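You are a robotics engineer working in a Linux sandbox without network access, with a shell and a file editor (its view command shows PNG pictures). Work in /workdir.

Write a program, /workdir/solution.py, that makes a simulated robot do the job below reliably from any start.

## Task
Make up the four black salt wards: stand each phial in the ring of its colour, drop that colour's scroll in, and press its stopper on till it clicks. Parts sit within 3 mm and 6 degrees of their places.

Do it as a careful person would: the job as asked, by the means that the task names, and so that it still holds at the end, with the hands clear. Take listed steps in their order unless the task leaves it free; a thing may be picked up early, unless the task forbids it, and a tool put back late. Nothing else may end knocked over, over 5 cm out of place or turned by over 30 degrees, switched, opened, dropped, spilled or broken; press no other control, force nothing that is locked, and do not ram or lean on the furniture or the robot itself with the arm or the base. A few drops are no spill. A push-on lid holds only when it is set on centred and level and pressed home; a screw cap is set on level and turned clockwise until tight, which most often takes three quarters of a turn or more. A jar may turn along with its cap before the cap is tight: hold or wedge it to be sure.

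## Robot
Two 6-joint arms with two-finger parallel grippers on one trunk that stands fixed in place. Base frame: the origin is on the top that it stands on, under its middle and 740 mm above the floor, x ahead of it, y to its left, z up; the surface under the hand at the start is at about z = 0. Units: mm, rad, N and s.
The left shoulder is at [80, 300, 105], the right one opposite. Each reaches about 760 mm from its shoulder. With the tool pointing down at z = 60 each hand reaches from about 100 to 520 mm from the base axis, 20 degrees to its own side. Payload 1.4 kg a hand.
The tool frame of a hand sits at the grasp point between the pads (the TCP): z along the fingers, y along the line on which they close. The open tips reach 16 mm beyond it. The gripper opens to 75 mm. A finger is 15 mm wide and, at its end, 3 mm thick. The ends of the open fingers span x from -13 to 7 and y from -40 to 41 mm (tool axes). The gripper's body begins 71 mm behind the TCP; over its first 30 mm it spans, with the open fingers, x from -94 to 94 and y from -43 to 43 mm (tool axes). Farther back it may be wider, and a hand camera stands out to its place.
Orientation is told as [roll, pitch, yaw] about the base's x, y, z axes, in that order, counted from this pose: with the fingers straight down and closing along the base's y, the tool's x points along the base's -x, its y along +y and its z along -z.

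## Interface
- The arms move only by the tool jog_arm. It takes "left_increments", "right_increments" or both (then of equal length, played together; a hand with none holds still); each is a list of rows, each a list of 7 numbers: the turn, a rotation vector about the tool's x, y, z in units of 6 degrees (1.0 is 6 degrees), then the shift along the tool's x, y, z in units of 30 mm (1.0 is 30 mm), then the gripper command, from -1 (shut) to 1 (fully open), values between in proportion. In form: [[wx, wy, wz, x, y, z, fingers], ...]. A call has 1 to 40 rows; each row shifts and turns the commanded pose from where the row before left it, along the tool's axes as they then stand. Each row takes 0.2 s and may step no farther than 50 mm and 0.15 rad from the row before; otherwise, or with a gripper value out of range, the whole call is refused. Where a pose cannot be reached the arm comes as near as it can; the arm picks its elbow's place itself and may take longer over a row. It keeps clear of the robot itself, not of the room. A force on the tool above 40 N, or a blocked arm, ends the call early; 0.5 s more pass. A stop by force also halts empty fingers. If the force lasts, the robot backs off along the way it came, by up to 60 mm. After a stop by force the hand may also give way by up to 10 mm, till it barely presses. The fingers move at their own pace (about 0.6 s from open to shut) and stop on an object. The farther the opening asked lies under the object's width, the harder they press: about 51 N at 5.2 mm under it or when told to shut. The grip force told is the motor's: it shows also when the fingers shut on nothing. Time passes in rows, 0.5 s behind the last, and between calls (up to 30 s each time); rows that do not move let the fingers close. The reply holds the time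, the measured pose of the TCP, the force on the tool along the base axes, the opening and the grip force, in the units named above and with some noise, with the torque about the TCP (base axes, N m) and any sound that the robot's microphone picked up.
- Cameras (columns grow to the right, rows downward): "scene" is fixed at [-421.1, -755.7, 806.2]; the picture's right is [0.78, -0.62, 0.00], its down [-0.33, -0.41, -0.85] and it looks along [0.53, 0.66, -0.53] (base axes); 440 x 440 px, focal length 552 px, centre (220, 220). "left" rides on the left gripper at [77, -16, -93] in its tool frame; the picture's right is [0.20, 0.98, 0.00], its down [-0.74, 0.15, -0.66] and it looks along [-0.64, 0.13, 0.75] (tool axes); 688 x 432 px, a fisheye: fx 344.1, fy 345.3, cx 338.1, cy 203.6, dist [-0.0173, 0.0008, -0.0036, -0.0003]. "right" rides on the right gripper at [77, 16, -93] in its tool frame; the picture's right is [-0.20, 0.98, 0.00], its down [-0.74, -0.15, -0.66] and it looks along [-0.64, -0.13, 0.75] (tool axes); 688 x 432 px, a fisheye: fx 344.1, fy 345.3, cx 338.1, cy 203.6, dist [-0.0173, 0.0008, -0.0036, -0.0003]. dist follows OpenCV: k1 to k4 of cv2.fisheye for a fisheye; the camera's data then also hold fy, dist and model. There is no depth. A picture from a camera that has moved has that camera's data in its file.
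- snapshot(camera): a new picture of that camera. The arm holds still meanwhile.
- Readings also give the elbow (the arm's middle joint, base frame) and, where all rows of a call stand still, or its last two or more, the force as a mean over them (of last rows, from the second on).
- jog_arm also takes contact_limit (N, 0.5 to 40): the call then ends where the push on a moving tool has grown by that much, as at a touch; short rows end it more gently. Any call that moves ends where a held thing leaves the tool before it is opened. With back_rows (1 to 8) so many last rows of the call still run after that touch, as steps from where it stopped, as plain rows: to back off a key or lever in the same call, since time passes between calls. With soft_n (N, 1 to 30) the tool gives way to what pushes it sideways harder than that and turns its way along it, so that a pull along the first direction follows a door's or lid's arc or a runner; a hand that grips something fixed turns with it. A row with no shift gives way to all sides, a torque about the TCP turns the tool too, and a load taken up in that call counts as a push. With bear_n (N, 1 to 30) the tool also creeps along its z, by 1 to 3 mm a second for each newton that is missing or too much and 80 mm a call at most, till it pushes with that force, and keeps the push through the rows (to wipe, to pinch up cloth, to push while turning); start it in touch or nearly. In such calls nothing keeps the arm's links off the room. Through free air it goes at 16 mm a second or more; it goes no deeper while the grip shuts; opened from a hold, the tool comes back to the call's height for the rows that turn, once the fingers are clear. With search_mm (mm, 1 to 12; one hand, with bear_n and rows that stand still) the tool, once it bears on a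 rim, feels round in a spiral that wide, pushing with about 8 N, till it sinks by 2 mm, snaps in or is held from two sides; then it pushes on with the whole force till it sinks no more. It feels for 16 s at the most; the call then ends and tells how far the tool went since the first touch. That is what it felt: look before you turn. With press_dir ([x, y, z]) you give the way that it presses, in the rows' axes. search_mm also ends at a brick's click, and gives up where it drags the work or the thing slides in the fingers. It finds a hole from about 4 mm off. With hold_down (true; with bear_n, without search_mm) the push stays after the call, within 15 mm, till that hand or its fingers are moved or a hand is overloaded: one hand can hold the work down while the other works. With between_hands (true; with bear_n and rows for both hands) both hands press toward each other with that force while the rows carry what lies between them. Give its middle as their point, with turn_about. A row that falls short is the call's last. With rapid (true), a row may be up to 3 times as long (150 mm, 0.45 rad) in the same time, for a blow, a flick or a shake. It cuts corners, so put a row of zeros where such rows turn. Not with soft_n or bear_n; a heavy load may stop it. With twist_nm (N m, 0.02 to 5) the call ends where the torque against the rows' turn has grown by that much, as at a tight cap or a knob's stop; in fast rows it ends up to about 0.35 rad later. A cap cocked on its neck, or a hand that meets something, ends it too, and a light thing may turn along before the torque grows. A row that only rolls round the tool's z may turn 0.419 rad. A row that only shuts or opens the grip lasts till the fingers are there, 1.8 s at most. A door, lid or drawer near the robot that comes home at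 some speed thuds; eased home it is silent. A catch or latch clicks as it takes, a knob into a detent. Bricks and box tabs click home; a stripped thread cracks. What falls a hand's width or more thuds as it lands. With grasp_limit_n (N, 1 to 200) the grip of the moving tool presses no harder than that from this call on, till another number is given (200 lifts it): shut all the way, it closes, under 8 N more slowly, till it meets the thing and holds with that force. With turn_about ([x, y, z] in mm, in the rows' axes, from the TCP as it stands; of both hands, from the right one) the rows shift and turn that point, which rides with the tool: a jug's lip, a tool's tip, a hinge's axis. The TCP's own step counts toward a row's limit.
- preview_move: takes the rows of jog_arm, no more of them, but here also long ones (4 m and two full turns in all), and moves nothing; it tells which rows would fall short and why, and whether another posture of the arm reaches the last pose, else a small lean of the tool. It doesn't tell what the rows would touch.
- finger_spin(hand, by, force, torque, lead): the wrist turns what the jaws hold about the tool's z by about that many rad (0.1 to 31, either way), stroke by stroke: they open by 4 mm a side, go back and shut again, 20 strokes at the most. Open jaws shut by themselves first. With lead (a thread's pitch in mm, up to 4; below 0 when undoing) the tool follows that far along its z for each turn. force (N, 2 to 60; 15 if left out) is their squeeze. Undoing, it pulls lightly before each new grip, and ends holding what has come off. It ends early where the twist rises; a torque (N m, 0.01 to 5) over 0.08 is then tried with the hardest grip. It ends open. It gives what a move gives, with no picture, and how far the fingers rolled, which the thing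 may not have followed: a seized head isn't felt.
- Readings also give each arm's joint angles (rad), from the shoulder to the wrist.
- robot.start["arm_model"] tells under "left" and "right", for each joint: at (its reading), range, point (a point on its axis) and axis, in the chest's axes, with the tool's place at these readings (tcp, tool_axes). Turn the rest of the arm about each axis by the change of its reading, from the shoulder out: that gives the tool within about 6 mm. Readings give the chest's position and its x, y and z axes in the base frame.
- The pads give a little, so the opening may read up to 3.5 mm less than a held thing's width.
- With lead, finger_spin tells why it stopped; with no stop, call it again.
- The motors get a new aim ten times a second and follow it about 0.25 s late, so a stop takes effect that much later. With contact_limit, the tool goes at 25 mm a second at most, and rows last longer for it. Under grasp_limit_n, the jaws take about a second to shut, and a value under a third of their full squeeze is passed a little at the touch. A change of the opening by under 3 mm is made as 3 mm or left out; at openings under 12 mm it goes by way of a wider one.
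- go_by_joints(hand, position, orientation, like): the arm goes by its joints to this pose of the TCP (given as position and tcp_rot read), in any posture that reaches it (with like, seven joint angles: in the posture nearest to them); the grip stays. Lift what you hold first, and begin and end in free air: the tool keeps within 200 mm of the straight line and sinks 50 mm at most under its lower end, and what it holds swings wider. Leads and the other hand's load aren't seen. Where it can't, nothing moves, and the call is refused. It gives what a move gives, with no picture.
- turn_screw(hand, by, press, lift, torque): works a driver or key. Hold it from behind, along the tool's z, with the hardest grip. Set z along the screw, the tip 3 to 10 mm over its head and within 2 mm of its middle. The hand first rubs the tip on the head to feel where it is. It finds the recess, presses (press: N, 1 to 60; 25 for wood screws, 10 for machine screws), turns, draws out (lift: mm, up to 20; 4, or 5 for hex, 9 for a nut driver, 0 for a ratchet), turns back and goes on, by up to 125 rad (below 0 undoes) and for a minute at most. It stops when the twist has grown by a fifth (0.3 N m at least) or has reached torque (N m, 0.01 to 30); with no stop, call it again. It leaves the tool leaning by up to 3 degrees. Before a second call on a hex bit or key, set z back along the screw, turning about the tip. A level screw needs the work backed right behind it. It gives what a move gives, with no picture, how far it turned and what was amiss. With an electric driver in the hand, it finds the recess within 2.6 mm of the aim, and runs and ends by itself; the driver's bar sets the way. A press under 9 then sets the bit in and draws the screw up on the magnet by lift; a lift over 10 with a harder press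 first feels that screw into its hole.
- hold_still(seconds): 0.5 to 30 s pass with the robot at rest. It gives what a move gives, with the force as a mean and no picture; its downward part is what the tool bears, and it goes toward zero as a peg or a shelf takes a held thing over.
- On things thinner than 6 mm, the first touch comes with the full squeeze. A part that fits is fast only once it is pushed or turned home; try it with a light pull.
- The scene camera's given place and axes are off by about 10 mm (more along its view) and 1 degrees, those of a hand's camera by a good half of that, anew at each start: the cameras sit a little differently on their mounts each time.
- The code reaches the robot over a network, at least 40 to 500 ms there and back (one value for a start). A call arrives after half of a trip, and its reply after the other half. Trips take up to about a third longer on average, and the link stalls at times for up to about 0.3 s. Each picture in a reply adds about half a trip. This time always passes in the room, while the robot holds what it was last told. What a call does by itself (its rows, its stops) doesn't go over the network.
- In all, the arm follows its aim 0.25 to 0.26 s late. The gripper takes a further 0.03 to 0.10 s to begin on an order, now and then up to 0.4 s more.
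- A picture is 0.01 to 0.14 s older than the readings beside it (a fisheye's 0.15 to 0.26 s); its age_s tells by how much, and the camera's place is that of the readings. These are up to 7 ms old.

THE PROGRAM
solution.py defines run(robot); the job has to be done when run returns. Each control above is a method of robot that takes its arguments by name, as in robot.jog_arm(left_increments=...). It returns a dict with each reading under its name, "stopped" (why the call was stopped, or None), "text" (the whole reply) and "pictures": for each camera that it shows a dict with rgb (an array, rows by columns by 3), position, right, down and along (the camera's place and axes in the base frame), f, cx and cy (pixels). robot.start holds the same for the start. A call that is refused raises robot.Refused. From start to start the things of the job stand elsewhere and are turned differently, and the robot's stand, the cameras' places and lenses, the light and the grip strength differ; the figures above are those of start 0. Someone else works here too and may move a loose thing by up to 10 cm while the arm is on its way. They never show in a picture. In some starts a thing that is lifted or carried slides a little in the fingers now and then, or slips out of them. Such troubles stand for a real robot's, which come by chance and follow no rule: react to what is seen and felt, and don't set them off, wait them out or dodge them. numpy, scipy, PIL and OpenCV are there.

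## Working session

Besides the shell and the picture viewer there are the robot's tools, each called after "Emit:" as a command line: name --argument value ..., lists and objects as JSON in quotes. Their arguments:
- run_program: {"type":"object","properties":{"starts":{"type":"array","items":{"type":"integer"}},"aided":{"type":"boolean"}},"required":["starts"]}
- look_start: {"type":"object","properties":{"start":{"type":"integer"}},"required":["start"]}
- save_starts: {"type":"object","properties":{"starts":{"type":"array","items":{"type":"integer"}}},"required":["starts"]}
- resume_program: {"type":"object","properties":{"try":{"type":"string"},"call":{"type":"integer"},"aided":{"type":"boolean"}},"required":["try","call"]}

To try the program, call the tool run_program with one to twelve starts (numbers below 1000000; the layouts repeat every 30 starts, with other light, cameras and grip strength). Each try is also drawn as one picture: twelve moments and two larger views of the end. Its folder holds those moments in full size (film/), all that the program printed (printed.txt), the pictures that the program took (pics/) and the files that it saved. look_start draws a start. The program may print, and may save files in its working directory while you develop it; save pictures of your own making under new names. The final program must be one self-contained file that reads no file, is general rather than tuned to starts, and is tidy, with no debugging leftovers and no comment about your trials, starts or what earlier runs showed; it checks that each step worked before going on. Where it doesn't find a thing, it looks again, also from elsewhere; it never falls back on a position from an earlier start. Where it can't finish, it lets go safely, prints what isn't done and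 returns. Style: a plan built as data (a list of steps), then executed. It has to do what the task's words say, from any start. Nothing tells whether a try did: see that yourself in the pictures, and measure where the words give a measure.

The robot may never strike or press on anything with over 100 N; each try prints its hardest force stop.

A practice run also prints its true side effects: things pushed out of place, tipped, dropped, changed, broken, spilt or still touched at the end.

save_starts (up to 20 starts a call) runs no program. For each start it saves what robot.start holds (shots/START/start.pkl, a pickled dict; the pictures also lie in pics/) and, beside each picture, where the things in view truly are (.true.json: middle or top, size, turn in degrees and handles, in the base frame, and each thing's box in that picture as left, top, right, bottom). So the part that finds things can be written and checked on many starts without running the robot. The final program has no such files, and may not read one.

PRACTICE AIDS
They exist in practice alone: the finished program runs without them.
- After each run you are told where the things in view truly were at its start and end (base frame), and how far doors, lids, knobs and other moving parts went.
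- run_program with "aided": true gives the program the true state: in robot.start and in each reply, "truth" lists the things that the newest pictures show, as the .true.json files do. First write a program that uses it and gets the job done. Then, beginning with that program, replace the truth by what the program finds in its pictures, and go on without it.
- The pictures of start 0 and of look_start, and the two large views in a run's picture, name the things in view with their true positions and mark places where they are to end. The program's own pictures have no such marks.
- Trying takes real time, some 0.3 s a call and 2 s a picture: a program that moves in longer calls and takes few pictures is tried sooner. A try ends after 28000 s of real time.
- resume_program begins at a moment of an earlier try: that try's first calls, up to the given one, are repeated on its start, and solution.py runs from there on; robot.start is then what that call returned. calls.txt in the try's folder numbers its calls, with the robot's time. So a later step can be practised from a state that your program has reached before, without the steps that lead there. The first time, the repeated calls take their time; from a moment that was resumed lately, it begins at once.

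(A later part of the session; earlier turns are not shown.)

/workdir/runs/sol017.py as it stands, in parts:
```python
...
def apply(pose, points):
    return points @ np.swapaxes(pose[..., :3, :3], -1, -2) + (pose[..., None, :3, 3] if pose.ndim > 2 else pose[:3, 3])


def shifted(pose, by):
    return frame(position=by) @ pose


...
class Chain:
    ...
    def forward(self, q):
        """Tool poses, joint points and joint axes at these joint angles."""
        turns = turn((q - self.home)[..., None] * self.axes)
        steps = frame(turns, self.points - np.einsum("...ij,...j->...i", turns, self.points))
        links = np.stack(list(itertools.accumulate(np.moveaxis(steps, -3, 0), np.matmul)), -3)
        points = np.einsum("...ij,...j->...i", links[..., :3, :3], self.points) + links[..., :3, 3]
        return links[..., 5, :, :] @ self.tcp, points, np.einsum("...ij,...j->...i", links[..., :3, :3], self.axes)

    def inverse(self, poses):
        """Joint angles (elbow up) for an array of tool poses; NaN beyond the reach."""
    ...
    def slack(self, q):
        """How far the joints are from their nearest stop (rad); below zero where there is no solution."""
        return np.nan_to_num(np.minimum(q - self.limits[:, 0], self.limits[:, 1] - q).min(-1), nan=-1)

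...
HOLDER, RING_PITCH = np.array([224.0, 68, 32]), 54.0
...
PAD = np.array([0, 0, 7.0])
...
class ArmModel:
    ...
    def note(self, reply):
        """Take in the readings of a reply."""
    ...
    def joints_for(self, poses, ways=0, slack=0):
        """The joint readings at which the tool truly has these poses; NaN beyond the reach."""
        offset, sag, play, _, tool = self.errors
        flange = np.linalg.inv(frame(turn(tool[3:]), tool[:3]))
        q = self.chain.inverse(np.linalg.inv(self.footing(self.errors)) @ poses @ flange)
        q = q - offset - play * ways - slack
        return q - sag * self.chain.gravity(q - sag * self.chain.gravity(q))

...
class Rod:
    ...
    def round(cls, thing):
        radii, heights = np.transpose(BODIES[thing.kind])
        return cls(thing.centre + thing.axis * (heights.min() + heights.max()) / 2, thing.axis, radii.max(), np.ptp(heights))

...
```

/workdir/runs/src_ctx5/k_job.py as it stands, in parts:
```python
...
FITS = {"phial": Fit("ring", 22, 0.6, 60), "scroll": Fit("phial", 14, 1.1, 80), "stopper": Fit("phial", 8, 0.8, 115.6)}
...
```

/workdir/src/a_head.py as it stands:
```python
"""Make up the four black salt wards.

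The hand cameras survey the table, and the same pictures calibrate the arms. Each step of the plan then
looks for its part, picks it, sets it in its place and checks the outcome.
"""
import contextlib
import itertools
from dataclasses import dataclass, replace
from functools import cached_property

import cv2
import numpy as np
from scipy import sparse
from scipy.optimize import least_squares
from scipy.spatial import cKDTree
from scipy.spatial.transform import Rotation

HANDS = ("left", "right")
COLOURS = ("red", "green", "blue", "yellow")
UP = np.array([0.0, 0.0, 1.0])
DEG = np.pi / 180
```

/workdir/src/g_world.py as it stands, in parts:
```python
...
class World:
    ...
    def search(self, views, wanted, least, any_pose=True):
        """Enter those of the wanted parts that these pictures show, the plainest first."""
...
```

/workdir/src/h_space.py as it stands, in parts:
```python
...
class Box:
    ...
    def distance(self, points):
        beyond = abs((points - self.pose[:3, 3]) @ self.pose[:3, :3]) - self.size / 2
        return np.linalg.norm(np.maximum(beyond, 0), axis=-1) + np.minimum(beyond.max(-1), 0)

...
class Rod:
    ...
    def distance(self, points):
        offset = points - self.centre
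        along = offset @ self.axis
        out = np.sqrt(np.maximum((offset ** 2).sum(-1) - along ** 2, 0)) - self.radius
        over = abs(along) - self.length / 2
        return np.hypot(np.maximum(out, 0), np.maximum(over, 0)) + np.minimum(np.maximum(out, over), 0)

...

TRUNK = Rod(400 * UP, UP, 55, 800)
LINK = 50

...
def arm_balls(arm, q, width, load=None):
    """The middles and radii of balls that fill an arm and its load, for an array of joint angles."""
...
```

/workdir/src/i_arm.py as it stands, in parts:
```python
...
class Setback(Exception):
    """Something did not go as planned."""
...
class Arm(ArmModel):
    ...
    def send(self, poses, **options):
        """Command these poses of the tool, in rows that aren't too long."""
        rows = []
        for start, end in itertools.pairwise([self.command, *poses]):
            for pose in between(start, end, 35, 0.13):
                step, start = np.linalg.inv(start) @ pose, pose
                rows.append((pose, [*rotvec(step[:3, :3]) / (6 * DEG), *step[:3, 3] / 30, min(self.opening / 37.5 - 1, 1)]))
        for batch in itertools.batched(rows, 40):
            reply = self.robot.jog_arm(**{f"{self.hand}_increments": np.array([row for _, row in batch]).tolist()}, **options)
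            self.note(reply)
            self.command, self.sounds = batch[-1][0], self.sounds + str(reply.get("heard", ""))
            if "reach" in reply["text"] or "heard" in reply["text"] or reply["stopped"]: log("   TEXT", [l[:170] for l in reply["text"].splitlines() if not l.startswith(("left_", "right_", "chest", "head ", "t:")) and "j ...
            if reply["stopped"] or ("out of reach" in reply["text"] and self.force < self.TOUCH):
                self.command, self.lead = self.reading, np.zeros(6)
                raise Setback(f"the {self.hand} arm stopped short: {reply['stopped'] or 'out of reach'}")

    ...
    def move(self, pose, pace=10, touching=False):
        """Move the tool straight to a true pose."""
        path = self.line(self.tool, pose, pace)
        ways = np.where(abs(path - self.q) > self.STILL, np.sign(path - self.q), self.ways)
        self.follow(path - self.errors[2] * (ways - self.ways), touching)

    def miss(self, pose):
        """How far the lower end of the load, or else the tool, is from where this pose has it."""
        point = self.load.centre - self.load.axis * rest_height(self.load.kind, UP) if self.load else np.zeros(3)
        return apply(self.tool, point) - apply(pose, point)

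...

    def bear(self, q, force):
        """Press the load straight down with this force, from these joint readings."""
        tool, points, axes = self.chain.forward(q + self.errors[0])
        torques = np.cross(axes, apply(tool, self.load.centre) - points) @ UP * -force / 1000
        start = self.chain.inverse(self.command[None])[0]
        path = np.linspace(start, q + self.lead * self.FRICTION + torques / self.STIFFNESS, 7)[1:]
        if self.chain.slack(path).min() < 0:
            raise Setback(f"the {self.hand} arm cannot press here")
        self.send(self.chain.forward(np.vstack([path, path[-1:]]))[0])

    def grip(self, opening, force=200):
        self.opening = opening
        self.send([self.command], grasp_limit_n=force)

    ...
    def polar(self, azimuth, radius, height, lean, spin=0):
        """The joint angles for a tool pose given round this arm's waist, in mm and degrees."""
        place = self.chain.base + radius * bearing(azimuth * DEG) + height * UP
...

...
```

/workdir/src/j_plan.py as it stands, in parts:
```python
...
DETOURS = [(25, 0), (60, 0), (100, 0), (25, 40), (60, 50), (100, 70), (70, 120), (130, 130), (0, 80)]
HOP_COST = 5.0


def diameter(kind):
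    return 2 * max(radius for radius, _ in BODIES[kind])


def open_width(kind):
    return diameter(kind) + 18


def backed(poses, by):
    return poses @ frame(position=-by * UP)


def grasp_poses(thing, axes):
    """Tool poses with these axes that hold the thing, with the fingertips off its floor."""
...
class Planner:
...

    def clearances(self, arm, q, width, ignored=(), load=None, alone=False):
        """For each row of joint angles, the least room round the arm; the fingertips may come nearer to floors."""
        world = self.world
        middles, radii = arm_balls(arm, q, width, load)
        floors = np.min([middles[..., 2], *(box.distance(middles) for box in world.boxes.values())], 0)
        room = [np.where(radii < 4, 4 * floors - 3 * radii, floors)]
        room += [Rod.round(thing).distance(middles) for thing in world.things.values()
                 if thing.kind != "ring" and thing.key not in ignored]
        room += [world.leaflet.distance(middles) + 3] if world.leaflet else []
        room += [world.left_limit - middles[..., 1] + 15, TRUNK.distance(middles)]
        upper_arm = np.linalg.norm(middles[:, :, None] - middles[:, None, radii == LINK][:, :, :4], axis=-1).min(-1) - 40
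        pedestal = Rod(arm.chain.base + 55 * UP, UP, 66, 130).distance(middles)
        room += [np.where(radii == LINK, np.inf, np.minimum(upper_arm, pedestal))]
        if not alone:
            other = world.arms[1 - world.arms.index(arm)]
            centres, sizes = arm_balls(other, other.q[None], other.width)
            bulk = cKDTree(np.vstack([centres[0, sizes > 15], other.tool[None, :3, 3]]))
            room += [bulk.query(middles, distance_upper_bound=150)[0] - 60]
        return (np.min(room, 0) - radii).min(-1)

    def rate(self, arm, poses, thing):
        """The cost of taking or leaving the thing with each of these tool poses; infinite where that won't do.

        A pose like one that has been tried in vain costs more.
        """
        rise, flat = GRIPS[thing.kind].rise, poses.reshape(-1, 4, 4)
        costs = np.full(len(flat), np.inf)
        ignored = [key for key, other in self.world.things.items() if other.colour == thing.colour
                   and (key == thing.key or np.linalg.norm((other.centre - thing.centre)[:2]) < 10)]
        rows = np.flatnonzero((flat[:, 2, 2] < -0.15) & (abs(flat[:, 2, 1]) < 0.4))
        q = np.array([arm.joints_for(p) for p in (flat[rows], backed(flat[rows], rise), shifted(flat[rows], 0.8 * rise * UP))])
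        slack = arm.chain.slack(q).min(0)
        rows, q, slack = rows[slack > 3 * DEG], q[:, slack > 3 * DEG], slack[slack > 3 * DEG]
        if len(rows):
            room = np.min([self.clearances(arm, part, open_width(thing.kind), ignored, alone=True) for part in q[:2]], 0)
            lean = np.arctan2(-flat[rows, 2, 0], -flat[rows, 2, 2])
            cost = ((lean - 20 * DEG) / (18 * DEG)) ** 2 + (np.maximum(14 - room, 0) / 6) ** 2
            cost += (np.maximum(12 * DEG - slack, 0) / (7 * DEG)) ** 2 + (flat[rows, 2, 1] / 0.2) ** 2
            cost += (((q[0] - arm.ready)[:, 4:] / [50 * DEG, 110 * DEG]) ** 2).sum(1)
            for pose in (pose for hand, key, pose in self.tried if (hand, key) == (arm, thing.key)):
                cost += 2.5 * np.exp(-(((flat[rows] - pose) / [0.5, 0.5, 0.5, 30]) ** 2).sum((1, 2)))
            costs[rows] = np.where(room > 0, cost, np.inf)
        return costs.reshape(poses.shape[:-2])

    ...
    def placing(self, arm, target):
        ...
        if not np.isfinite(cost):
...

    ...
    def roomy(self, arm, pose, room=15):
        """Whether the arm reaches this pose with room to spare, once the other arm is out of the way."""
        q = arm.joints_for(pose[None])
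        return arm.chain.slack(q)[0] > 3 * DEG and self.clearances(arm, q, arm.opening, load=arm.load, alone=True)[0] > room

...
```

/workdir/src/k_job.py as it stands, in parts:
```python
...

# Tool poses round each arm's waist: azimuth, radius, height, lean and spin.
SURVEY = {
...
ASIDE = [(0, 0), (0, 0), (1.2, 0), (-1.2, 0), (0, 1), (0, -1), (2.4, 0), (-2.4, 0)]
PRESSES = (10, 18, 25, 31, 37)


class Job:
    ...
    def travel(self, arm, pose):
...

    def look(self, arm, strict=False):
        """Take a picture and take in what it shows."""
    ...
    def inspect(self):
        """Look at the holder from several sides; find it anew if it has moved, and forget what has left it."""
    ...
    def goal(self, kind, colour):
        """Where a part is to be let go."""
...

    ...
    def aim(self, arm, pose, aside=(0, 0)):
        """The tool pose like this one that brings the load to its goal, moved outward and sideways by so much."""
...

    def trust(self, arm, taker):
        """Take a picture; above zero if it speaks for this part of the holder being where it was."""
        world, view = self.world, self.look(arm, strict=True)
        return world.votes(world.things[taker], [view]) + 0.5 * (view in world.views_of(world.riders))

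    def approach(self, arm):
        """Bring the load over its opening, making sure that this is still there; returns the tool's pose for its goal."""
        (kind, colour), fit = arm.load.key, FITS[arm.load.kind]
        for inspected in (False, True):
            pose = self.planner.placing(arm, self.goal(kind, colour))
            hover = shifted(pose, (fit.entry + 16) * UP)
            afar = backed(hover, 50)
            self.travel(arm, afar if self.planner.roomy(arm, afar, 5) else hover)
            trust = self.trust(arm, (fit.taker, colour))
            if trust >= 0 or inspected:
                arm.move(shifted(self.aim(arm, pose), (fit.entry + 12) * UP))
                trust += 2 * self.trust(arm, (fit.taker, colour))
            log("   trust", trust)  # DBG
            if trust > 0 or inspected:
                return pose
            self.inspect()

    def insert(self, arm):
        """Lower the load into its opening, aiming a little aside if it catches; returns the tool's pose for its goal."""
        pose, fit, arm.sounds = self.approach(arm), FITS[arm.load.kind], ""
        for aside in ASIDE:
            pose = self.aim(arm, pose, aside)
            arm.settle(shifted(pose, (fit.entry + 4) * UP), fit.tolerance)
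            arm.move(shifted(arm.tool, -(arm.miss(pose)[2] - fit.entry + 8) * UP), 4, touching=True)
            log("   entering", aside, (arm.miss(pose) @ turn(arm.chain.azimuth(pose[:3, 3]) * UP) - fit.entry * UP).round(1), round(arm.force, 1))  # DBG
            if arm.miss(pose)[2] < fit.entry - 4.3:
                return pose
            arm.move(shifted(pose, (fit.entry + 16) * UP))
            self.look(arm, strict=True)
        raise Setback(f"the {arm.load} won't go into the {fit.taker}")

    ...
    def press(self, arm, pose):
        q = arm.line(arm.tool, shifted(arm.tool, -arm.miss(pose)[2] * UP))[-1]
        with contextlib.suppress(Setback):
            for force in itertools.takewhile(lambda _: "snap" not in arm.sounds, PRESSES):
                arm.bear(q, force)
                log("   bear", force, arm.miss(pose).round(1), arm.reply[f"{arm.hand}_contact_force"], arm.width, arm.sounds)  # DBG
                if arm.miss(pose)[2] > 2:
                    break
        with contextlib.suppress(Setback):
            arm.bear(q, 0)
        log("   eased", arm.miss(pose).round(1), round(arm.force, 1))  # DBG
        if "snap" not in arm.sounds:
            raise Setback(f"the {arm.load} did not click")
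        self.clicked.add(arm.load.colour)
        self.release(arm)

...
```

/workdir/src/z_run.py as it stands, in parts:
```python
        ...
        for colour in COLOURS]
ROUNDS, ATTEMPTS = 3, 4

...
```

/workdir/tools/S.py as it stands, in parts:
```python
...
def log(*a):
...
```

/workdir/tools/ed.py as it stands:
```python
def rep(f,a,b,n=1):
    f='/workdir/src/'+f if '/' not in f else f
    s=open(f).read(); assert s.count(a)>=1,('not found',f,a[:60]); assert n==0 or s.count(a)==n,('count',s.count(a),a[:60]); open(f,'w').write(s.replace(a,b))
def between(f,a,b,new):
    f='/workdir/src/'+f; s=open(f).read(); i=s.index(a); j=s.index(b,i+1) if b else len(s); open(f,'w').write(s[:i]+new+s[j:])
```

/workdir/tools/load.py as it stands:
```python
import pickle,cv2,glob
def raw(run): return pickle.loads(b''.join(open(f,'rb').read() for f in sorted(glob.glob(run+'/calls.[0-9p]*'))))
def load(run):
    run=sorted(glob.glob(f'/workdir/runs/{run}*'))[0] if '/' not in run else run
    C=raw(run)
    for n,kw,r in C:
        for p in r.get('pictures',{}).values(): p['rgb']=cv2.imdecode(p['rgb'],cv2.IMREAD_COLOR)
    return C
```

```bash
cd /workdir/runs; sed -n 470,565p 017_start11/log.txt | cut -c1-200; sed -n 135,152p 017_start10/log.txt | cut -c1-220;  sed -n 165,182p 017_start6/log.txt | cut -c1-220
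```

```text
   load (0, 0, 0) 0.62 0.91 [ 0.2 -0.   0.5] 1.7
   load (0, 0, 0) 0.62 0.91 [ 0.2 -0.1  1. ] 1.4
   slid? (0, 0, 0) 0.91 1.03 [ 0.23  0.11  0.1  -0.01  0.    0.01]
   view 103 rph:1 bph:1 rsc:13 bsc:3 rst:2 gst:2 yst:3 [-0.06  0.    0.01  0.04  0.07 -0.03]
   aim [-27.1  17.7  66.1] lean 40 [262.2 141.  115.8]
   load (0, 0, 0) 0.84 0.9 [0.1 0.  0.3] 1.2
   view 104 rph:2 bph:1 yph:1 bsc:1 rst:2 gst:3 yst:2 [ 0.01  0.02  0.05 -0.01 -0.01 -0.04]
   trust 4.5
   aim [-1.   1.5 19. ] lean 41 [262.2 141.  115.8]
      miss [-0.3 -0.9  1.7]
      miss [ 0.2 -0.4  0.5]
   entering (0, 0) [ 1.8 -1.  -6.5] 2.3
   bear 10 [-0.9  1.6 -2.2] [0.8, 0.5, 10.5] 26.0 
   TEXT ["left hand out of reach, approached as far as the arm can: row 5 (row 5: the arm would meet the robot's body; short by 4.0 mm and 0.017 rad)"]
   bear 18 [-1.5  3.7 -4.5] [0.3, 0.6, 15.6] 26.0 
   TEXT ["left hand out of reach, approached as far as the arm can: row 1 (row 1: the arm would meet the robot's body; short by 6.0 mm and 0.017 rad)"]
   bear 25 [-1.5  3.6 -4.5] [-0.5, 0.2, 15.5] 26.0 
   TEXT ["left hand out of reach, approached as far as the arm can: row 1 (row 1: the arm would meet the robot's body; short by 5.0 mm and 0.017 rad)"]
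   bear 31 [-1.5  3.6 -4.5] [0.0, 1.2, 16.3] 26.0 
   TEXT ["left hand out of reach, approached as far as the arm can: row 1 (row 1: the arm would meet the robot's body; short by 5.0 mm and 0.017 rad)"]
   bear 37 [-1.5  3.6 -4.5] [-1.1, 0.0, 16.3] 26.0 
   TEXT ['heard: thud']
   eased [ 42.3 -34.3  87.6] 1.2
  SETBACK the blue stopper did not click
press blue 366
   route room 38.9 rows 12
   load (0, 0, 0) 0.75 0.83 [-0.   0.1  1.1] 3.1
   view 105  [0. 0. 0. 0. 0. 0.]
   aim [ 16.6  11.7 138.7] lean 42 [262.2 141.  115.8]
   load (0, 0, 0) 0.8 0.83 [0.1 0.1 0.7] 2.4
   view 106 gph:2 yph:1 rsc:1 gsc:1 rst:1 gst:3 yst:2 [-0.02  0.04  0.04 -0.02 -0.02 -0.06]
   trust 1.0
   aim [ 17.2 -15.2  56.5] lean 42 [262.2 141.  115.8]
      miss [10.8 -1.5 15.1]
      miss [ 4.9 -1.4  6. ]
      miss [ 1.7 -0.1  2.9]
      miss [ 0.9 -0.5  1. ]
      miss [ 0.4  0.2 -0. ]
   entering (0, 0) [-0.7 -0.2 -8. ] 1.2
   bear 10 [-24.4  20.5 -27. ] [0.1, 0.1, -0.2] 26.0 
   bear 18 [-48.7  39.9 -48.2] [-0.4, -0.4, -1.0] 26.0 
   bear 25 [-70.4  56.9 -62.1] [-1.0, 0.2, 0.7] 26.0 
   bear 31 [-89.8  73.1 -70.6] [-0.4, -1.1, -0.6] 26.0 
   TEXT ["left hand out of reach, approached as far as the arm can: row 4 (row 4: the arm would meet the robot's body; short by 4.0 mm and 0.017 rad)"]
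   eased [-4.4  5.4 -7.6] 1.5
  SETBACK the blue stopper did not click
   route room 15.4 rows 17
   load (0, 0, 0) 0.77 0.88 [0.1 0.1 0.3] 2.0
   view 107  [0. 0. 0. 0. 0. 0.]
   set down [ 1.9 -2.6  0.2] 0.7810249675906654
   view 108  [0. 0. 0. 0. 0. 0.]
   found blue stopper 0.77 [ 382.48 -164.04   32.      0.      0.      1.  ]
   route room 28.3 rows 16
   view 109 rri:1 bri:1 rph:1 yph:1 rsc:2 rst:1 gst:1 yst:1 bst:1 [ 0.01  0.    0.01  0.01 -0.03 -0.01]
   route room 26.5 rows 21
   view 110 rri:1 gri:1 bri:1 yri:1 gph:2 yph:1 rsc:6 rst:1 yst:2 [ 0.02 -0.    0.    0.01 -0.   -0.04]
   route room 34.3 rows 11
   view 111 bri:1 rph:1 yph:2 rsc:3 rst:1 gst:2 yst:3 [ 0.01 -0.02 -0.02  0.02  0.01 -0.02]
   votes red phial 0.74 0.81 0
   votes green phial 0.87 0.26 0
   votes green phial 0.65 0.39 0
   votes blue phial 0.0 0.39 0
   votes blue phial 0.0 0.27 0
  inspect forgets blue phial
   votes green scroll 0.63 0.41 0.13
   votes green scroll 0.65 0.4 0.15
   votes green scroll 0.57 0.53 0.12
   votes blue scroll 0.01 0.86 0.08
   votes blue scroll 0.0 0.94 -0.22
   votes blue scroll 0.0 0.78 0.1
  inspect forgets blue scroll
   votes yellow scroll 0.1 0.88 0.3
   votes yellow scroll 0.32 0.83 0.29
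   votes yellow scroll 0.0 0.77 0.25
   route room 66.5 rows 3
   view 112 rri:0 bri:3 rph:1 yph:1 rsc:3 rst:1 gst:1 yst:4 [-0.02 -0.01 -0.01 -0.03  0.01  0.03]
   route room 33.1 rows 11
   view 113 rri:1 gri:1 bri:1 yri:1 rph:1 gph:3 yph:1 rsc:3 rst:1 yst:2 [ 0.02  0.    0.01  0.    0.04 -0.04]
   route room 27.9 rows 21
   view 114 rri:0 bri:2 rph:1 yph:1 rsc:2 rst:1 gst:2 yst:2 bst:1 [-0.03  0.02  0.02  0.   -0.    0.01]
   votes green phial 0.75 0.36 0
   votes green scroll 0.58 0.52 0.14
   votes green scroll 0.69 0.47 0.15
   votes yellow scroll 0.0 0.77 0.24
   votes yellow scroll 0.21 0.83 0.3
   votes yellow scroll 0.24 0.86 0.33
   route room 56.0 rows 13
   route room 51.9 rows 10
   TEXT ['left hand out of reach, approached as far as the arm can: row 7 (row 7: joint 4 at its end (1 is at the shoulder); short by 14.0 mm and 0.087 rad)']
  SETBACK the left arm stopped short: out of reach
   route room 49.1 rows 18
   TEXT ['right hand out of reach, approached as far as the arm can: row 12 (row 12: joint 4 at its end (1 is at the shoulder); short by 7.0 mm and 0.052 rad)']
  SETBACK the right arm stopped short: out of reach
LEFT [('phial', 'blue'), ('scroll', 'blue'), ('stopper', 'blue')]
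   down [-0.5 -0.1  1.7] 0.7
   view 42 gst:2 gsc:4 bsc:5 yst:2 yri:3 ysc:1 rph:2 gph:2 yph:0 [ 0.03  0.01 -0.01 -0.01 -0.06 -0.02]
   in place [-0.34  0.23  0.09 -0.01  0.01  0.  ]
drop red 132
   hop red scroll left lean -85 cost 26.2 direct inf to [200.  150.    7.7   0.5   0.9  -0. ]
   hop red scroll right lean 65 cost 14.4 direct 14.4 to [335.4  61.8 114.2   0.    0.    1. ]
   route room 26.5 rows 14
   route room 9.0 rows 43
   TEXT ["right hand out of reach, approached as far as the arm can: row 2 (row 2: the arm would meet the robot's body; short by 8.0 mm and 0.087 rad)"]
  SETBACK the right arm stopped short: out of reach
drop red 136
   hop red scroll left lean -85 cost 26.2 direct inf to [200.  150.    7.7   0.5   0.9  -0. ]
   hop red scroll right lean 65 cost 16.9 direct 16.9 to [335.4  61.8 114.2   0.    0.    1. ]
   route room 23.4 rows 5
   TEXT ["right hand out of reach, approached as far as the arm can: row 4 (row 4: the arm would meet the robot's body; short by 10.0 mm and 0.017 rad)"]
  SETBACK the right arm stopped short: out of reach
   route room 26.1 rows 43
   route room 41.4 rows 13
   view 43 rri:1 gst:2 gri:1 bri:1 yst:3 yri:1 ysc:2 rsc:1 rph:2 gph:1 bph:0 yph:0 [ 0.02  0.02 -0.01 -0.02  0.04 -0.04]
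   in place [-0.35 -0.09 -0.33 -0.01 -0.    0.  ]
drop red 150
   hop red scroll left lean 25 cost 0.3 direct 0.3 to [374.9 -86.  114.2   0.    0.    1. ]
   route room 10.1 rows 11
   view 44 rst:2 gst:2 bsc:11 yst:3 ysc:2 rsc:2 [-0.04  0.02  0.01 -0.03 -0.09 -0.04]
   grasp shift [-0. -0.  0.] at [ 158.8 -231.5   37.5] [ 158.47 -234.54   17.17    0.      0.01    1.  ]
   TEXT ['left hand out of reach, approached as far as the arm can: row 1 (row 1: the arm would meet the other arm; short by 8.0 mm and 0.017 rad)']
  SETBACK the left arm stopped short: out of reach
drop red 157
   hop red scroll left lean 25 cost 2.2 direct 2.2 to [374.9 -86.  114.2   0.    0.    1. ]
   route room 14.9 rows 5
   view 45 rst:1 gst:2 bsc:12 rsc:1 [ 0.   -0.    0.01 -0.01  0.01  0.  ]
   grasp shift [-0. -0.  0.] at [ 159.4 -231.6   37.5] [ 158.47 -234.55   17.18    0.      0.      1.  ]
   TEXT ['left hand out of reach, approached as far as the arm can: row 1 (row 1: the arm would meet the other arm; short by 6.0 mm and 0.0 rad)']
  SETBACK the left arm stopped short: out of reach
   route room 15.1 rows 31
   route room 36.6 rows 18
```

```bash
cd /workdir/runs; cat 01[4-7]_start*/log.txt | grep " bear " | grep -v snap | sed 's/\[/ /; s/\]/ /' | awk '{print $2,$5, sqrt($3*$3+$4*$4)}' | python3 -c "
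import sys,numpy as np
a=np.array([[float(x) for x in l.split()] for l in sys.stdin])
for f in sorted(set(a[:,0])): print(f,len(a[a[:,0]==f]),np.percentile(a[a[:,0]==f,1],[0,3,10,50,90,100]).round(1),np.percentile(a[a[:,0]==f,2],[0,50,90,97,100]).round(1))
"; grep -B12 -A3 "trust \(1.5\|1.0\|0.0\|-0.5\)" 01[67]_start*/log.txt | grep "trust\|view\|votes" | cut -c1-170 | head -50
```

```text
10.0 76 [-27.   -4.3  -3.5  -1.    0.2   0.9] [ 0.1  1.4  2.9  3.7 31.9]
18.0 25 [-48.2 -23.1  -9.3  -2.9  -1.   -0.2] [ 1.1  3.5  5.4 23.3 63. ]
25.0 2 [-62.1 -60.4 -56.3 -33.3 -10.3  -4.5] [ 3.9 47.2 81.9 87.9 90.5]
31.0 2 [-70.6 -68.6 -64.  -37.6 -11.1  -4.5] [  3.9  59.8 104.6 112.4 115.8]
37.0 1 [-4.5 -4.5 -4.5 -4.5 -4.5 -4.5] [3.9 3.9 3.9 3.9 3.9]
016_start5/log.txt-   view 53 rst:1 bst:2 bsc:3 yst:2 ysc:2 gst:4 [ 0.04  0.   -0.01 -0.07  0.05  0.01]
016_start5/log.txt-   view 54 rst:1 yst:2 gst:3 [ 0.02 -0.01 -0.03 -0.06 -0.01 -0.03]
016_start5/log.txt-   view 55 gst:1 rph:2 [ 0.02  0.01  0.03  0.03 -0.05  0.06]
016_start5/log.txt-   view 56 gst:1 rph:1 rsc:1 [ 0.02 -0.01  0.   -0.   -0.06  0.03]
016_start5/log.txt:   trust 1.5
017_start0/log.txt-   view 71  [0. 0. 0. 0. 0. 0.]
017_start0/log.txt-   view 72 rri:1 bri:2 rph:1 bph:8 yph:1 rsc:4 gsc:3 bsc:3 ysc:4 rst:2 [-0.02 -0.01  0.01  0.03  0.05  0.08]
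017_start0/log.txt-   view 73 rri:1 bri:2 rph:2 bph:3 yph:2 rsc:6 gsc:1 bsc:1 ysc:2 rst:3 [0.03 0.02 0.01 0.01 0.05 0.03]
017_start0/log.txt:   trust 1.5
017_start10/log.txt-   view 47 gst:3 bst:1 bsc:3 ysc:4 rph:3 gph:1 bph:8 yph:3 [ 0.04 -0.01  0.04  0.01  0.06  0.  ]
017_start10/log.txt-   view 48 gri:1 bri:1 yri:2 gph:3 yph:2 [0.02 0.02 0.02 0.02 0.02 0.05]
017_start10/log.txt-   votes red phial 0.24 0.33 0
017_start10/log.txt:   trust -0.5
017_start10/log.txt-   view 49 rri:1 gst:2 gri:1 gsc:15 bri:1 bsc:2 yst:2 yri:0 ysc:2 rph:2 gph:0 yph:1 [-0.03  0.02  0.01 -0.01  0.11  0.03]
017_start10/log.txt-   view 51 gst:2 gri:0 gsc:3 bsc:2 yst:1 ysc:1 rph:1 gph:1 yph:1 [ 0.02 -0.01 -0.01 -0.02  0.03 -0.01]
017_start10/log.txt-   view 52 gri:1 bri:1 gph:3 yph:1 [-0.02 -0.   -0.   -0.    0.02  0.02]
017_start10/log.txt-   view 53 gri:1 bri:1 gph:3 yph:1 [-0.02  0.02 -0.   -0.04  0.04  0.02]
017_start10/log.txt:   trust 1.5
017_start11/log.txt-   view 105  [0. 0. 0. 0. 0. 0.]
017_start11/log.txt-   view 106 gph:2 yph:1 rsc:1 gsc:1 rst:1 gst:3 yst:2 [-0.02  0.04  0.04 -0.02 -0.02 -0.06]
017_start11/log.txt:   trust 1.0
017_start14/log.txt-   view 37 yph:1 bph:1 [-0.01 -0.02 -0.02  0.02 -0.02  0.01]
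017_start14/log.txt-   view 38 yph:1 [ 0.04 -0.   -0.01 -0.02 -0.05  0.02]
017_start14/log.txt-   view 39 rst:2 gsc:2 ysc:2 rph:2 [ 0.03  0.02  0.02  0.07  0.03 -0.03]
017_start14/log.txt-   view 40 rst:3 gsc:2 ysc:3 rph:2 [ 0.02 -0.04 -0.02  0.05 -0.02 -0.01]
017_start14/log.txt:   trust 1.5
017_start14/log.txt-   view 42 yph:1 [-0.02 -0.01 -0.    0.02  0.02 -0.  ]
017_start14/log.txt-   view 43  [0. 0. 0. 0. 0. 0.]
017_start14/log.txt-   view 44 gst:2 yst:2 gsc:2 ysc:1 [ 0.08 -0.02 -0.    0.05 -0.11 -0.03]
017_start14/log.txt-   view 45 gst:2 yst:3 gsc:5 ysc:3 gph:1 [ 0.02  0.01 -0.01 -0.02  0.07  0.03]
017_start14/log.txt:   trust 1.0
017_start14/log.txt-   view 58 rst:4 bsc:1 [-0.04 -0.01 -0.01 -0.04  0.    0.03]
017_start14/log.txt-   view 59 rst:2 [-0.03  0.01  0.01  0.    0.05 -0.01]
017_start14/log.txt-   view 60  [0. 0. 0. 0. 0. 0.]
017_start14/log.txt-   view 61  [0. 0. 0. 0. 0. 0.]
017_start14/log.txt:   trust 0.0
017_start14/log.txt-   view 62 gst:3 gri:1 bri:1 yst:2 ysc:2 gph:1 yph:3 [-0.04 -0.    0.    0.04  0.05  0.02]
017_start14/log.txt-   votes red scroll 0.68 0.61 0.7
017_start14/log.txt-   votes red scroll 0.67 0.92 0.62
017_start14/log.txt-   votes green scroll 0.46 0.66 0.13
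017_start14/log.txt-   votes green scroll 0.38 0.8 0.2
017_start14/log.txt-   votes green scroll 0.11 0.69 0.12
017_start14/log.txt-   view 65  [0. 0. 0. 0. 0. 0.]
017_start14/log.txt-   view 66 rph:2 [ 0.04 -0.01 -0.01  0.01 -0.04  0.01]
017_start14/log.txt:   trust 1.0
017_start14/log.txt-   view 88 bst:3 [ 0.07 -0.01 -0.01  0.01 -0.06  0.01]
017_start14/log.txt-   view 89  [0. 0. 0. 0. 0. 0.]
017_start14/log.txt-   view 90 rst:3 [-0.02 -0.01 -0.01 -0.03  0.02 -0.01]
017_start14/log.txt-   view 91 rst:2 [-0.02 -0.03 -0.04 -0.05  0.03 -0.01]
017_start14/log.txt:   trust 1.5
```

```bash
cd /workdir/runs; grep " bear " 01[4-7]_start*/log.txt | sed 's/\[/ /; s/\]/ /' | awk '$6<-6.5' | cut -c1-150; grep -B8 -A6 "bear 18.*-13" 01[4-7]_start*/log.txt | cut -c1-170 | head -40
```

```text
014_start13/log.txt:   bear 25  -4.9 -1.4 -6.7  [0.5, -0.4, 22.1] 25.8 snap
014_start13/log.txt:   bear 18  -3.3 -2.5 -9.5  [0.4, 0.9, 17.5] 25.8 
014_start13/log.txt:   bear 25   -6.1  -5.4 -13.1  [0.4, 1.0, 23.6] 25.5 snap
014_start20/log.txt:   bear 25  -3.2 -3.7 -7.8  [0.0, 0.9, 22.2] 25.6 snap
014_start4/log.txt:   bear 25  -6.3 -2.9 -8.2  [0.0, -0.8, 22.6] 25.5 snap
014_start4/log.txt:   bear 18  -5.1  1.7 -8.6  [-0.4, -0.3, 18.2] 25.5 snap
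015_start1/log.txt:   bear 18  -3.9 -3.1 -8.6  [0.2, 0.4, 16.8] 25.7 snap
015_start1/log.txt:   bear 25  -4.6 -4.1 -6.7  [0.0, -0.3, 22.7] 25.4 snap
015_start12/log.txt:   bear 18   -3.5  -5.8 -11.   [-0.4, -0.7, 17.6] 25.5 snap
015_start17/log.txt:   bear 18  -7.1 -4.9 -8.9  [0.0, -0.3, 18.3] 25.9 snap
015_start18/log.txt:   bear 18   -1.1  -3.1 -14.5  [-0.8, -2.5, 17.6] 25.5 snap
015_start8/log.txt:   bear 18  -6.1 -1.7 -8.6  [0.8, 1.7, 15.2] 26.0 snap
015_start8/log.txt:   bear 18  -4.1 -2.3 -9.   [0.1, 0.9, 16.6] 25.7 
015_start8/log.txt:   bear 25   -6.4  -3.4 -13.3  [-0.1, 2.0, 22.4] 25.7 snap
015_start8/log.txt:   bear 25  -5.   0.7 -7.   [0.3, -0.1, 20.6] 25.5 snap
016_start12/log.txt:   bear 18  -0.7 -6.  -8.7  [0.2, -0.3, 17.4] 25.5 snap
016_start17/log.txt:   bear 18   -7.4  -3.  -11.3  [0.2, 0.3, 17.7] 25.6 snap
016_start18/log.txt:   bear 18   -0.8  -4.2 -14.7  [-0.2, -0.1, 17.7] 25.5 snap
016_start5/log.txt:   bear 18   -1.9   4.1 -10.1  [0.1, 1.5, 18.7] 25.6 snap
017_start0/log.txt:   bear 25  -4.3 -4.7 -9.6  [0.5, 0.6, 22.4] 25.7 snap
017_start0/log.txt:   bear 18   -7.5  -2.2 -13.3  [-1.0, 0.2, 17.4] 25.4 
017_start0/log.txt:   bear 25  -8.   3.3 -7.6  [0.2, -0.5, 22.0] 25.4 snap
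017_start11/log.txt:   bear 10  -24.4  20.5 -27.   [0.1, 0.1, -0.2] 26.0 
017_start11/log.txt:   bear 18  -48.7  39.9 -48.2  [-0.4, -0.4, -1.0] 26.0 
017_start11/log.txt:   bear 25  -70.4  56.9 -62.1  [-1.0, 0.2, 0.7] 26.0 
017_start11/log.txt:   bear 31  -89.8  73.1 -70.6  [-0.4, -1.1, -0.6] 26.0 
017_start15/log.txt:   bear 18  -5.  -2.9 -7.1  [0.1, 0.4, 18.5] 25.5 snap
017_start15/log.txt:   bear 18   -4.3  -2.7 -11.9  [-0.7, -0.8, 17.3] 25.3 snap
017_start15/log.txt:   bear 18  -2.6 -4.8 -7.1  [0.0, -0.3, 15.2] 25.7 
017_start15/log.txt:   bear 25   -4.2  -7.3 -12.1  [0.1, 1.6, 21.7] 25.5 snap
017_start15/log.txt:   bear 25  -5.6  2.3 -8.4  [1.5, 1.0, 21.4] 25.3 snap
017_start7/log.txt:   bear 25  -4.4 -4.2 -7.3  [0.0, 0.4, 21.7] 25.7 snap
017_start9/log.txt:   bear 25   -6.2  -5.9 -10.5  [1.0, 0.6, 21.8] 25.5 snap
017_start0/log.txt-      miss [-0.2  1.8 -0.4]
017_start0/log.txt-      miss [-0.3  2.  -0.5]
017_start0/log.txt-      miss [-0.2  1.6 -0.1]
017_start0/log.txt-      miss [0.4 2.2 0.9]
017_start0/log.txt-      miss [-0.2  1.1 -0.1]
017_start0/log.txt-      miss [ 0.   1.1 -0.2]
017_start0/log.txt-   entering (1.2, 0) [-0.3  0.7 -6.4] 1.1
017_start0/log.txt-   bear 10 [-4.   0.1 -4. ] [0.4, -1.5, 10.8] 25.4 
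017_start0/log.txt:   bear 18 [ -7.5  -2.2 -13.3] [-1.0, 0.2, 17.4] 25.4 
017_start0/log.txt-   TEXT ['heard: snap', 'stops so far: 1', 'stopped in row 7 (right hand): the arm was blocked; the commanded pose is now the measured one']
017_start0/log.txt-   eased [-2.8  2.2 -0.5] 3.1
017_start0/log.txt-   view 76 rri:2 gri:1 bri:3 yri:2 rph:2 gph:3 bph:2 yph:2 rsc:3 gsc:1 bsc:2 rst:2 gst:2 [-0.03  0.03  0.01  0.01  0.02  0.  ]
017_start0/log.txt-   in place [ 0.12  0.17 -0.03  0.01 -0.01 -0.  ]
017_start0/log.txt-press blue 287
017_start0/log.txt-   hop blue stopper left lean 20 cost 0.0 direct 0.0 to [421.1 131.8 115.9   0.    0.    1. ]
```

```bash
cd /workdir/tools; cp -r ../src ../runs/src_ctx8a; cat > e1.py <<'EOF'
from ed import *
rep('a_head.py','import itertools\n','import itertools\nimport re\n')
rep('i_arm.py','''        for batch in itertools.batched(rows, 40):
            reply = self.robot.jog_arm(**{f"{self.hand}_increments": np.array([row for _, row in batch]).tolist()}, **options)
            self.note(reply)
            self.command, self.sounds = batch[-1][0], self.sounds + str(reply.get("heard", ""))
''','''        for batch in itertools.batched(rows, 40):
            reply = self.robot.jog_arm(**{f"{self.hand}_increments": np.array([row for _, row in batch]).tolist()}, **options)
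            self.note(reply)
            commands = [self.command, *(pose for pose, _ in batch)]
            self.command, self.sounds = commands[-1], self.sounds + str(reply.get("heard", ""))
''')
rep('i_arm.py','''            if reply["stopped"] or ("out of reach" in reply["text"] and self.force < self.TOUCH):
                self.command, self.lead = self.reading, np.zeros(6)
''','''            short = re.search(r"out of reach\\D*(\\d+)", reply["text"])
            if reply["stopped"] or short:
                pressing = not reply["stopped"] and self.force > self.TOUCH
                self.command, self.lead = commands[int(short[1]) - 1] if pressing else self.reading, np.zeros(6)
''')
between('i_arm.py','    def bear(self, q, force):','    def grip(','''    def pressing(self, q, force, point=PAD):
        """The joint commands that press a point of the tool straight down with this force, from these readings."""
        tool, points, axes = self.chain.forward(q + self.errors[0])
        torques = np.cross(axes, apply(tool, point[None]) - points) @ UP * -force / 1000
        return q + torques / self.STIFFNESS

    def bear(self, q, force):
        """Press the load straight down with this force, from these joint readings."""
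        start = self.chain.inverse(self.command[None])[0]
        path = np.linspace(start, self.pressing(q, force, self.load.centre) + self.lead * self.FRICTION, 7)[1:]
        if self.chain.slack(path).min() < 0:
            raise Setback(f"the {self.hand} arm cannot press here")
        self.send(self.chain.forward(np.vstack([path, path[-1:]]))[0])

''')
rep('h_space.py','''TRUNK = Rod(400 * UP, UP, 55, 800)
''','''TRUNK, PEDESTAL = Rod(400 * UP, UP, 55, 800), Rod(58 * UP, UP, 66, 136)
''')
between('j_plan.py','    def clearances(','    def rate(','''    def own_room(self, middles, radii):
        """For each row of an arm's balls, the least room between them and the robot's body or that upper arm."""
        links = radii == LINK
        gaps = [PEDESTAL.distance(middles - arm.chain.base) for arm in self.world.arms]
        gaps += [np.linalg.norm(middles[:, :, None] - middles[:, None, links][:, :, :4], axis=-1).min(-1) - 40]
        gaps = np.where(links, np.inf, np.min(gaps, 0) - np.minimum(radii, 14))
        return (np.minimum(gaps, TRUNK.distance(middles)) - radii).min(-1)

    def clearances(self, arm, q, width, ignored=(), load=None, parked=False):
        """For each row of joint angles, the least room round the arm; the fingertips may come nearer to floors.

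        The other arm counts where it stands, or else where it is parked.
        """
        world = self.world
        middles, radii = arm_balls(arm, q, width, load)
        floors = np.min([middles[..., 2], *(box.distance(middles) for box in world.boxes.values())], 0)
        room = [np.where(radii < 4, 4 * floors - 3 * radii, floors), world.left_limit - middles[..., 1] + 15]
        room += [Rod.round(thing).distance(middles) for thing in world.things.values()
                 if thing.kind != "ring" and thing.key not in ignored]
        room += [world.leaflet.distance(middles) + 3] if world.leaflet else []
        other = world.arms[1 - world.arms.index(arm)]
        (centres,), sizes = arm_balls(other, (other.polar(*PARKED[other.hand]) if parked else other.q)[None], other.width)
        bulk = cKDTree(np.vstack([centres[sizes > 15], centres[0]]))
        room += [bulk.query(middles, distance_upper_bound=150)[0] - 60]
        return np.minimum((np.min(room, 0) - radii).min(-1), self.own_room(middles, radii))

''')
rep('j_plan.py','''        q = np.array([arm.joints_for(p) for p in (flat[rows], backed(flat[rows], rise), shifted(flat[rows], 0.8 * rise * UP))])
''','''        q = [arm.joints_for(p) for p in (flat[rows], backed(flat[rows], rise), shifted(flat[rows], 0.8 * rise * UP))]
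        pressed = thing.kind == "stopper" and thing.floor > 2 * HOLDER[2]
        q = np.array(q + [arm.pressing(q[0], PRESSES[-2] * pressed)])
''')
rep('j_plan.py','''            room = np.min([self.clearances(arm, part, open_width(thing.kind), ignored, alone=True) for part in q[:2]], 0)
''','''            room = [self.clearances(arm, part, open_width(thing.kind), ignored, parked=True) for part in q[:2]]
            room = np.min(room + [self.own_room(*arm_balls(arm, q[3], diameter(thing.kind)))] * pressed, 0)
''')
rep('j_plan.py','load=arm.load, alone=True)','load=arm.load, parked=True)')
rep('j_plan.py','HOP_COST = 5.0\n','''HOP_COST = 5.0
PRESSES = (5, 11, 18, 25, 31, 37)

# Tool poses round each arm's waist: azimuth, radius, height, lean and spin.
SURVEY = {
    "right": [(0, 320, 160, 10, 0), (-35, 320, 160, 10, 0), (-65, 170, 150, 0, -10), (-25, 150, 150, 0, 0),
              (15, 150, 150, 0, 0), (50, 150, 150, 0, 10), (75, 170, 150, 0, -45), (55, 320, 160, 10, 0),
              (25, 330, 160, 10, 40), (25, 340, 130, 0, -20), (-5, 340, 160, 10, 0), (0, 300, 170, 30, 0),
              (-30, 220, 170, 10, 0)],
    "left": [(0, 338, 170, 12, 0), (-5, 300, 170, 10, 35), (-8, 200, 160, 0, 45), (-15, 190, 160, 0, -10),
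             (-50, 190, 160, 0, 0), (-70, 190, 160, 0, 40), (-55, 300, 170, 10, 0), (-30, 320, 170, 10, -40),
             (-25, 300, 180, 30, 0), (-10, 260, 170, 10, 40)],
}
PARKED = {"left": (0, 150, 230, 25, 0), "right": (-45, 150, 230, 25, 0)}
RESTING = {"left": (-40, 150, 230, 25, 0), "right": (40, 150, 230, 25, 0)}
''')
between('k_job.py','# Tool poses round','ASIDE =','')
rep('k_job.py','PRESSES = (10, 18, 25, 31, 37)\n','')
rep('k_job.py','''                if arm.miss(pose)[2] > 2:
                    break
''','''                height = arm.miss(pose)[2]
                if height > 2.5 or (height < -8 and arm.force < 4):
                    break
''')
between('k_job.py','    def trust(self','    def insert(','''    def approach(self, arm):
        """Bring the load over its opening, making sure that this is still there; returns the tool's pose for its goal."""
        world, (kind, colour), fit = self.world, arm.load.key, FITS[arm.load.kind]

        def votes():
            view = self.look(arm, strict=True)
            return world.votes(world.things[fit.taker, colour], [view])

        for inspected in (False, True):
            pose = self.planner.placing(arm, self.goal(kind, colour))
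            hover = shifted(pose, (fit.entry + 16) * UP)
            afar = backed(hover, 50)
            self.travel(arm, afar if self.planner.roomy(arm, afar, 5) else hover)
            trust = votes()
            if trust >= 0 or inspected:
                arm.move(shifted(self.aim(arm, pose), (fit.entry + 12) * UP))
                trust += 2 * votes()
            log("   trust", trust)  # DBG
            if trust > 0 or inspected:
                return pose
            self.inspect()

''')
rep('z_run.py','ROUNDS, ATTEMPTS = 3, 4','ROUNDS, ATTEMPTS = 5, 4')
EOF
python3 e1.py; cat S.py; cat t24.py | head -40; ls ../v/*.pkl | head -60
```

```text
# from S import *  -> everything in src/
import glob as _g,sys as _s,sys
_s.path.insert(0,'/workdir/tools')
VERBOSE=[0]
def log(*a):
    if VERBOSE[0]: print(*a)
for _f in sorted(_g.glob('/workdir/src/[a-y]_*.py')): exec(compile(open(_f).read(),_f,'exec'))
from load import load
from sheet import sheet
from truth import truth
np.set_printoptions(precision=2,suppress=True,linewidth=200)
RUNS=['007_start%d'%s for s in (94,95,101,102,103,107,108,116)]
# load check on recorded looks
from S import *
import pickle,glob,time
class A: pass
def looks(run):
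    run=glob.glob(f'/workdir/runs/{run}')[0]; C=load(run); L=pickle.load(open(run+'/looks.pkl','rb'))
    for l in L:
        a=ArmModel(l['hand'],C[0][2]); a.mount=l['mount']; a.width=l['width']
        if l["hand"] not in C[l["call"]][2].get("pictures",{}): break
        v=View(C[l['call']][2]['pictures'][l['hand']],a); v.pose=l['pose']
        yield l,v
mk=lambda d:Thing(d[0],d[1],d[2][:3],d[2][3:])
if __name__=='__main__':
  rng=np.random.default_rng(0)
  for run in sys.argv[1:]:
    prev=None
    for l,v in looks(run):
        if not l['before']: prev=None; continue
        prev=prev or mk(l['before'])
        v.load=prev; VERBOSE[0]=1; print(run,l['view'],prev,end=''); r=v.find_load(); VERBOSE[0]=0
        if r is None: print('  NONE'); continue
        prev=r
        if l['view']%2: continue
        x,z,an=rng.uniform(-4,4),rng.uniform(-8,8),rng.uniform(-20,20)*DEG
        v.load=r.carried(frame(turn([0,an,0]),PAD+[x,0,z])@frame(position=-PAD)); t=time.time(); s=v.find_load()
        print('        perturbed',None if s is None else (s.state-r.state),'%.1fs'%(time.time()-t))
../v/D.pkl
../v/job_015_start5.pkl
../v/poses_005_start0.pkl
../v/px.pkl
../v/t28_009_start2.pkl
../v/t28_014_start3.pkl
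../v/w_007_start103.pkl
../v/w_007_start107.pkl
../v/w_007_start108.pkl
../v/w_007_start116.pkl
../v/w_007_start95.pkl
../v/w_014_start3.pkl
../v/w_014_start4.pkl
../v/w_015_start1.pkl
../v/w_015_start12.pkl
../v/w_015_start17.pkl
../v/w_015_start18.pkl
../v/w_015_start5.pkl
../v/w_015_start8.pkl
```

```bash
cd /workdir/tools; grep -l first_hop *.py; cat truth.py; for f in $(grep -l first_hop *.py | head -2); do echo "## $f"; cat $f; done; cat moved.py
```

```text
dry.py
t36.py
import json,glob
def truth(s):
    d={}
    for c in ('scene','left','right'):
        for t in json.load(open(f'/workdir/shots/{s}/pics/000_{c}.true.json'))['things']:
            d.setdefault(t['name'],t)
    return d
if __name__=='__main__':
  for s in range(32):
    d=truth(s)
    print('---',s)
    for n in sorted(d,key=lambda n:n.split()[::-1]):
        t=d[n]
        print('  ',n,t['centre'],t.get('size'),t.get('yaw'),t.get('tilt'), {k:v for k,v in t.items() if k not in('name','centre','size','yaw','tilt','box','foot_top_z','corners','own_corners','neck','lies_open')} or '')
## dry.py
# offline: survey from recorded data, then plan every hop
from replay import *
class R: pass
for run in sys.argv[1:]:
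    C=load(run); R.start=C[0][2]; J=Job(R); W=J.world; arms=J.arms
    for n,kw,r in C[1:]:
        if n=='snapshot':
            a=arms[HANDS.index(kw['camera'])]; W.views.append(View(r['pictures'][a.hand],a))
        else:
            for a in arms: a.note(r)
    [a.find_fingers([v for v in W.views if v.arm is a]) for a in arms]
    W.calibrate(); W.boxes=find_boards(W.views); W.leaflet=find_leaflet(W.views,W.boxes.values())
    W.search(W.views,set(itertools.product(BODIES,COLOURS))); W.fit_holder(); W.refit(); W.refit()
    VERBOSE[0]=1; print(run)
    for kind in ('phial','scroll','stopper'):
        for c in COLOURS:
            for a in arms: a.q=a.polar(*PARKED[a.hand])
            if (kind,c) not in W.things: print('missing',kind,c); continue
            t=time.time(); g,an=J.goal(kind,c); h=J.planner.first_hop(W.things[kind,c],g,[an]); t1=time.time()
            if np.isfinite(h.cost): J.planner.route(h.arm,h.arm.joints_for(backed(h.grasp,GRIPS[kind].rise)[None])[0])
            print('   %.1fs %.1fs'%(t1-t,time.time()-t1)); W.things[kind,c]=g
            if kind=='scroll': del W.things[kind,c]
    VERBOSE[0]=0
## t36.py
from off import *
J=offline('015_start5'); W=J.world; P=J.planner
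for c in COLOURS: W.things.pop(('scroll',c))
t=W.things['stopper','green']; print(t.state,W.leaflet.distance(t.centre),[(str(x),x.centre.round()) for x in W.things.values() if x.kind=='stopper'])
arm=J.arms[1]
for lean in range(15,60,5):
    g=grasp_poses(t,attitude(np.arctan2(t.axis[1],t.axis[0]),lean*DEG)[None]); q=arm.joints_for(g); m,r=arm_balls(arm,q,open_width('stopper'))
    d=W.leaflet.distance(m)[0]+3-r; b=W.boxes['stopper board'].distance(m)[0]-r
    print(lean,'slack %.0f'%(arm.chain.slack(q)[0]/DEG),'room',P.clearances(arm,q,44.4,[t.key],alone=True),'leaf',d.min().round(1),r[d.argmin()],'board',b.min().round(1),r[b.argmin()],P.rate(arm,g,t))
c,g=P.station(t); print([(h,round(LEANS[i]/DEG),c[h,i].round(1)) for h,i in zip(*np.where(np.isfinite(c)))])
VERBOSE[0]=1
W.things['phial','green']=W.home('phial','green'); P.first_hop(t,J.goal('stopper','green'))
# moved.py RUNPREFIX.. : things whose true place jumped while no hand was near
from load import raw
import sys,glob,pickle,numpy as np
for pre in sys.argv[1:]:
  for d in sorted(glob.glob(f'/workdir/runs/{pre}_start*')):
    C=raw(d); T={}; H=[]
    for i,(n,kw,r) in enumerate(C):
        if 'left_position' in r: H.append((i,r['left_position'],r['right_position']))
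        for t in r.get('truth',[]):
            o=T.get(t['name'])
            if o and 'shirt' not in t['name'] and np.linalg.norm(np.subtract(t['centre'],o[1]))>4:
                near=min(np.linalg.norm(np.subtract(p,o[1])) for j,a,b in H if j>=o[0]-2 for p in (a,b))
                if near>60: print(d[-12:],t['name'],'calls',o[0],i,o[1],'->',t['centre'],'tilt',t.get('tilt'),'near %.0f'%near)
            T[t['name']]=(i,t['centre'])
```

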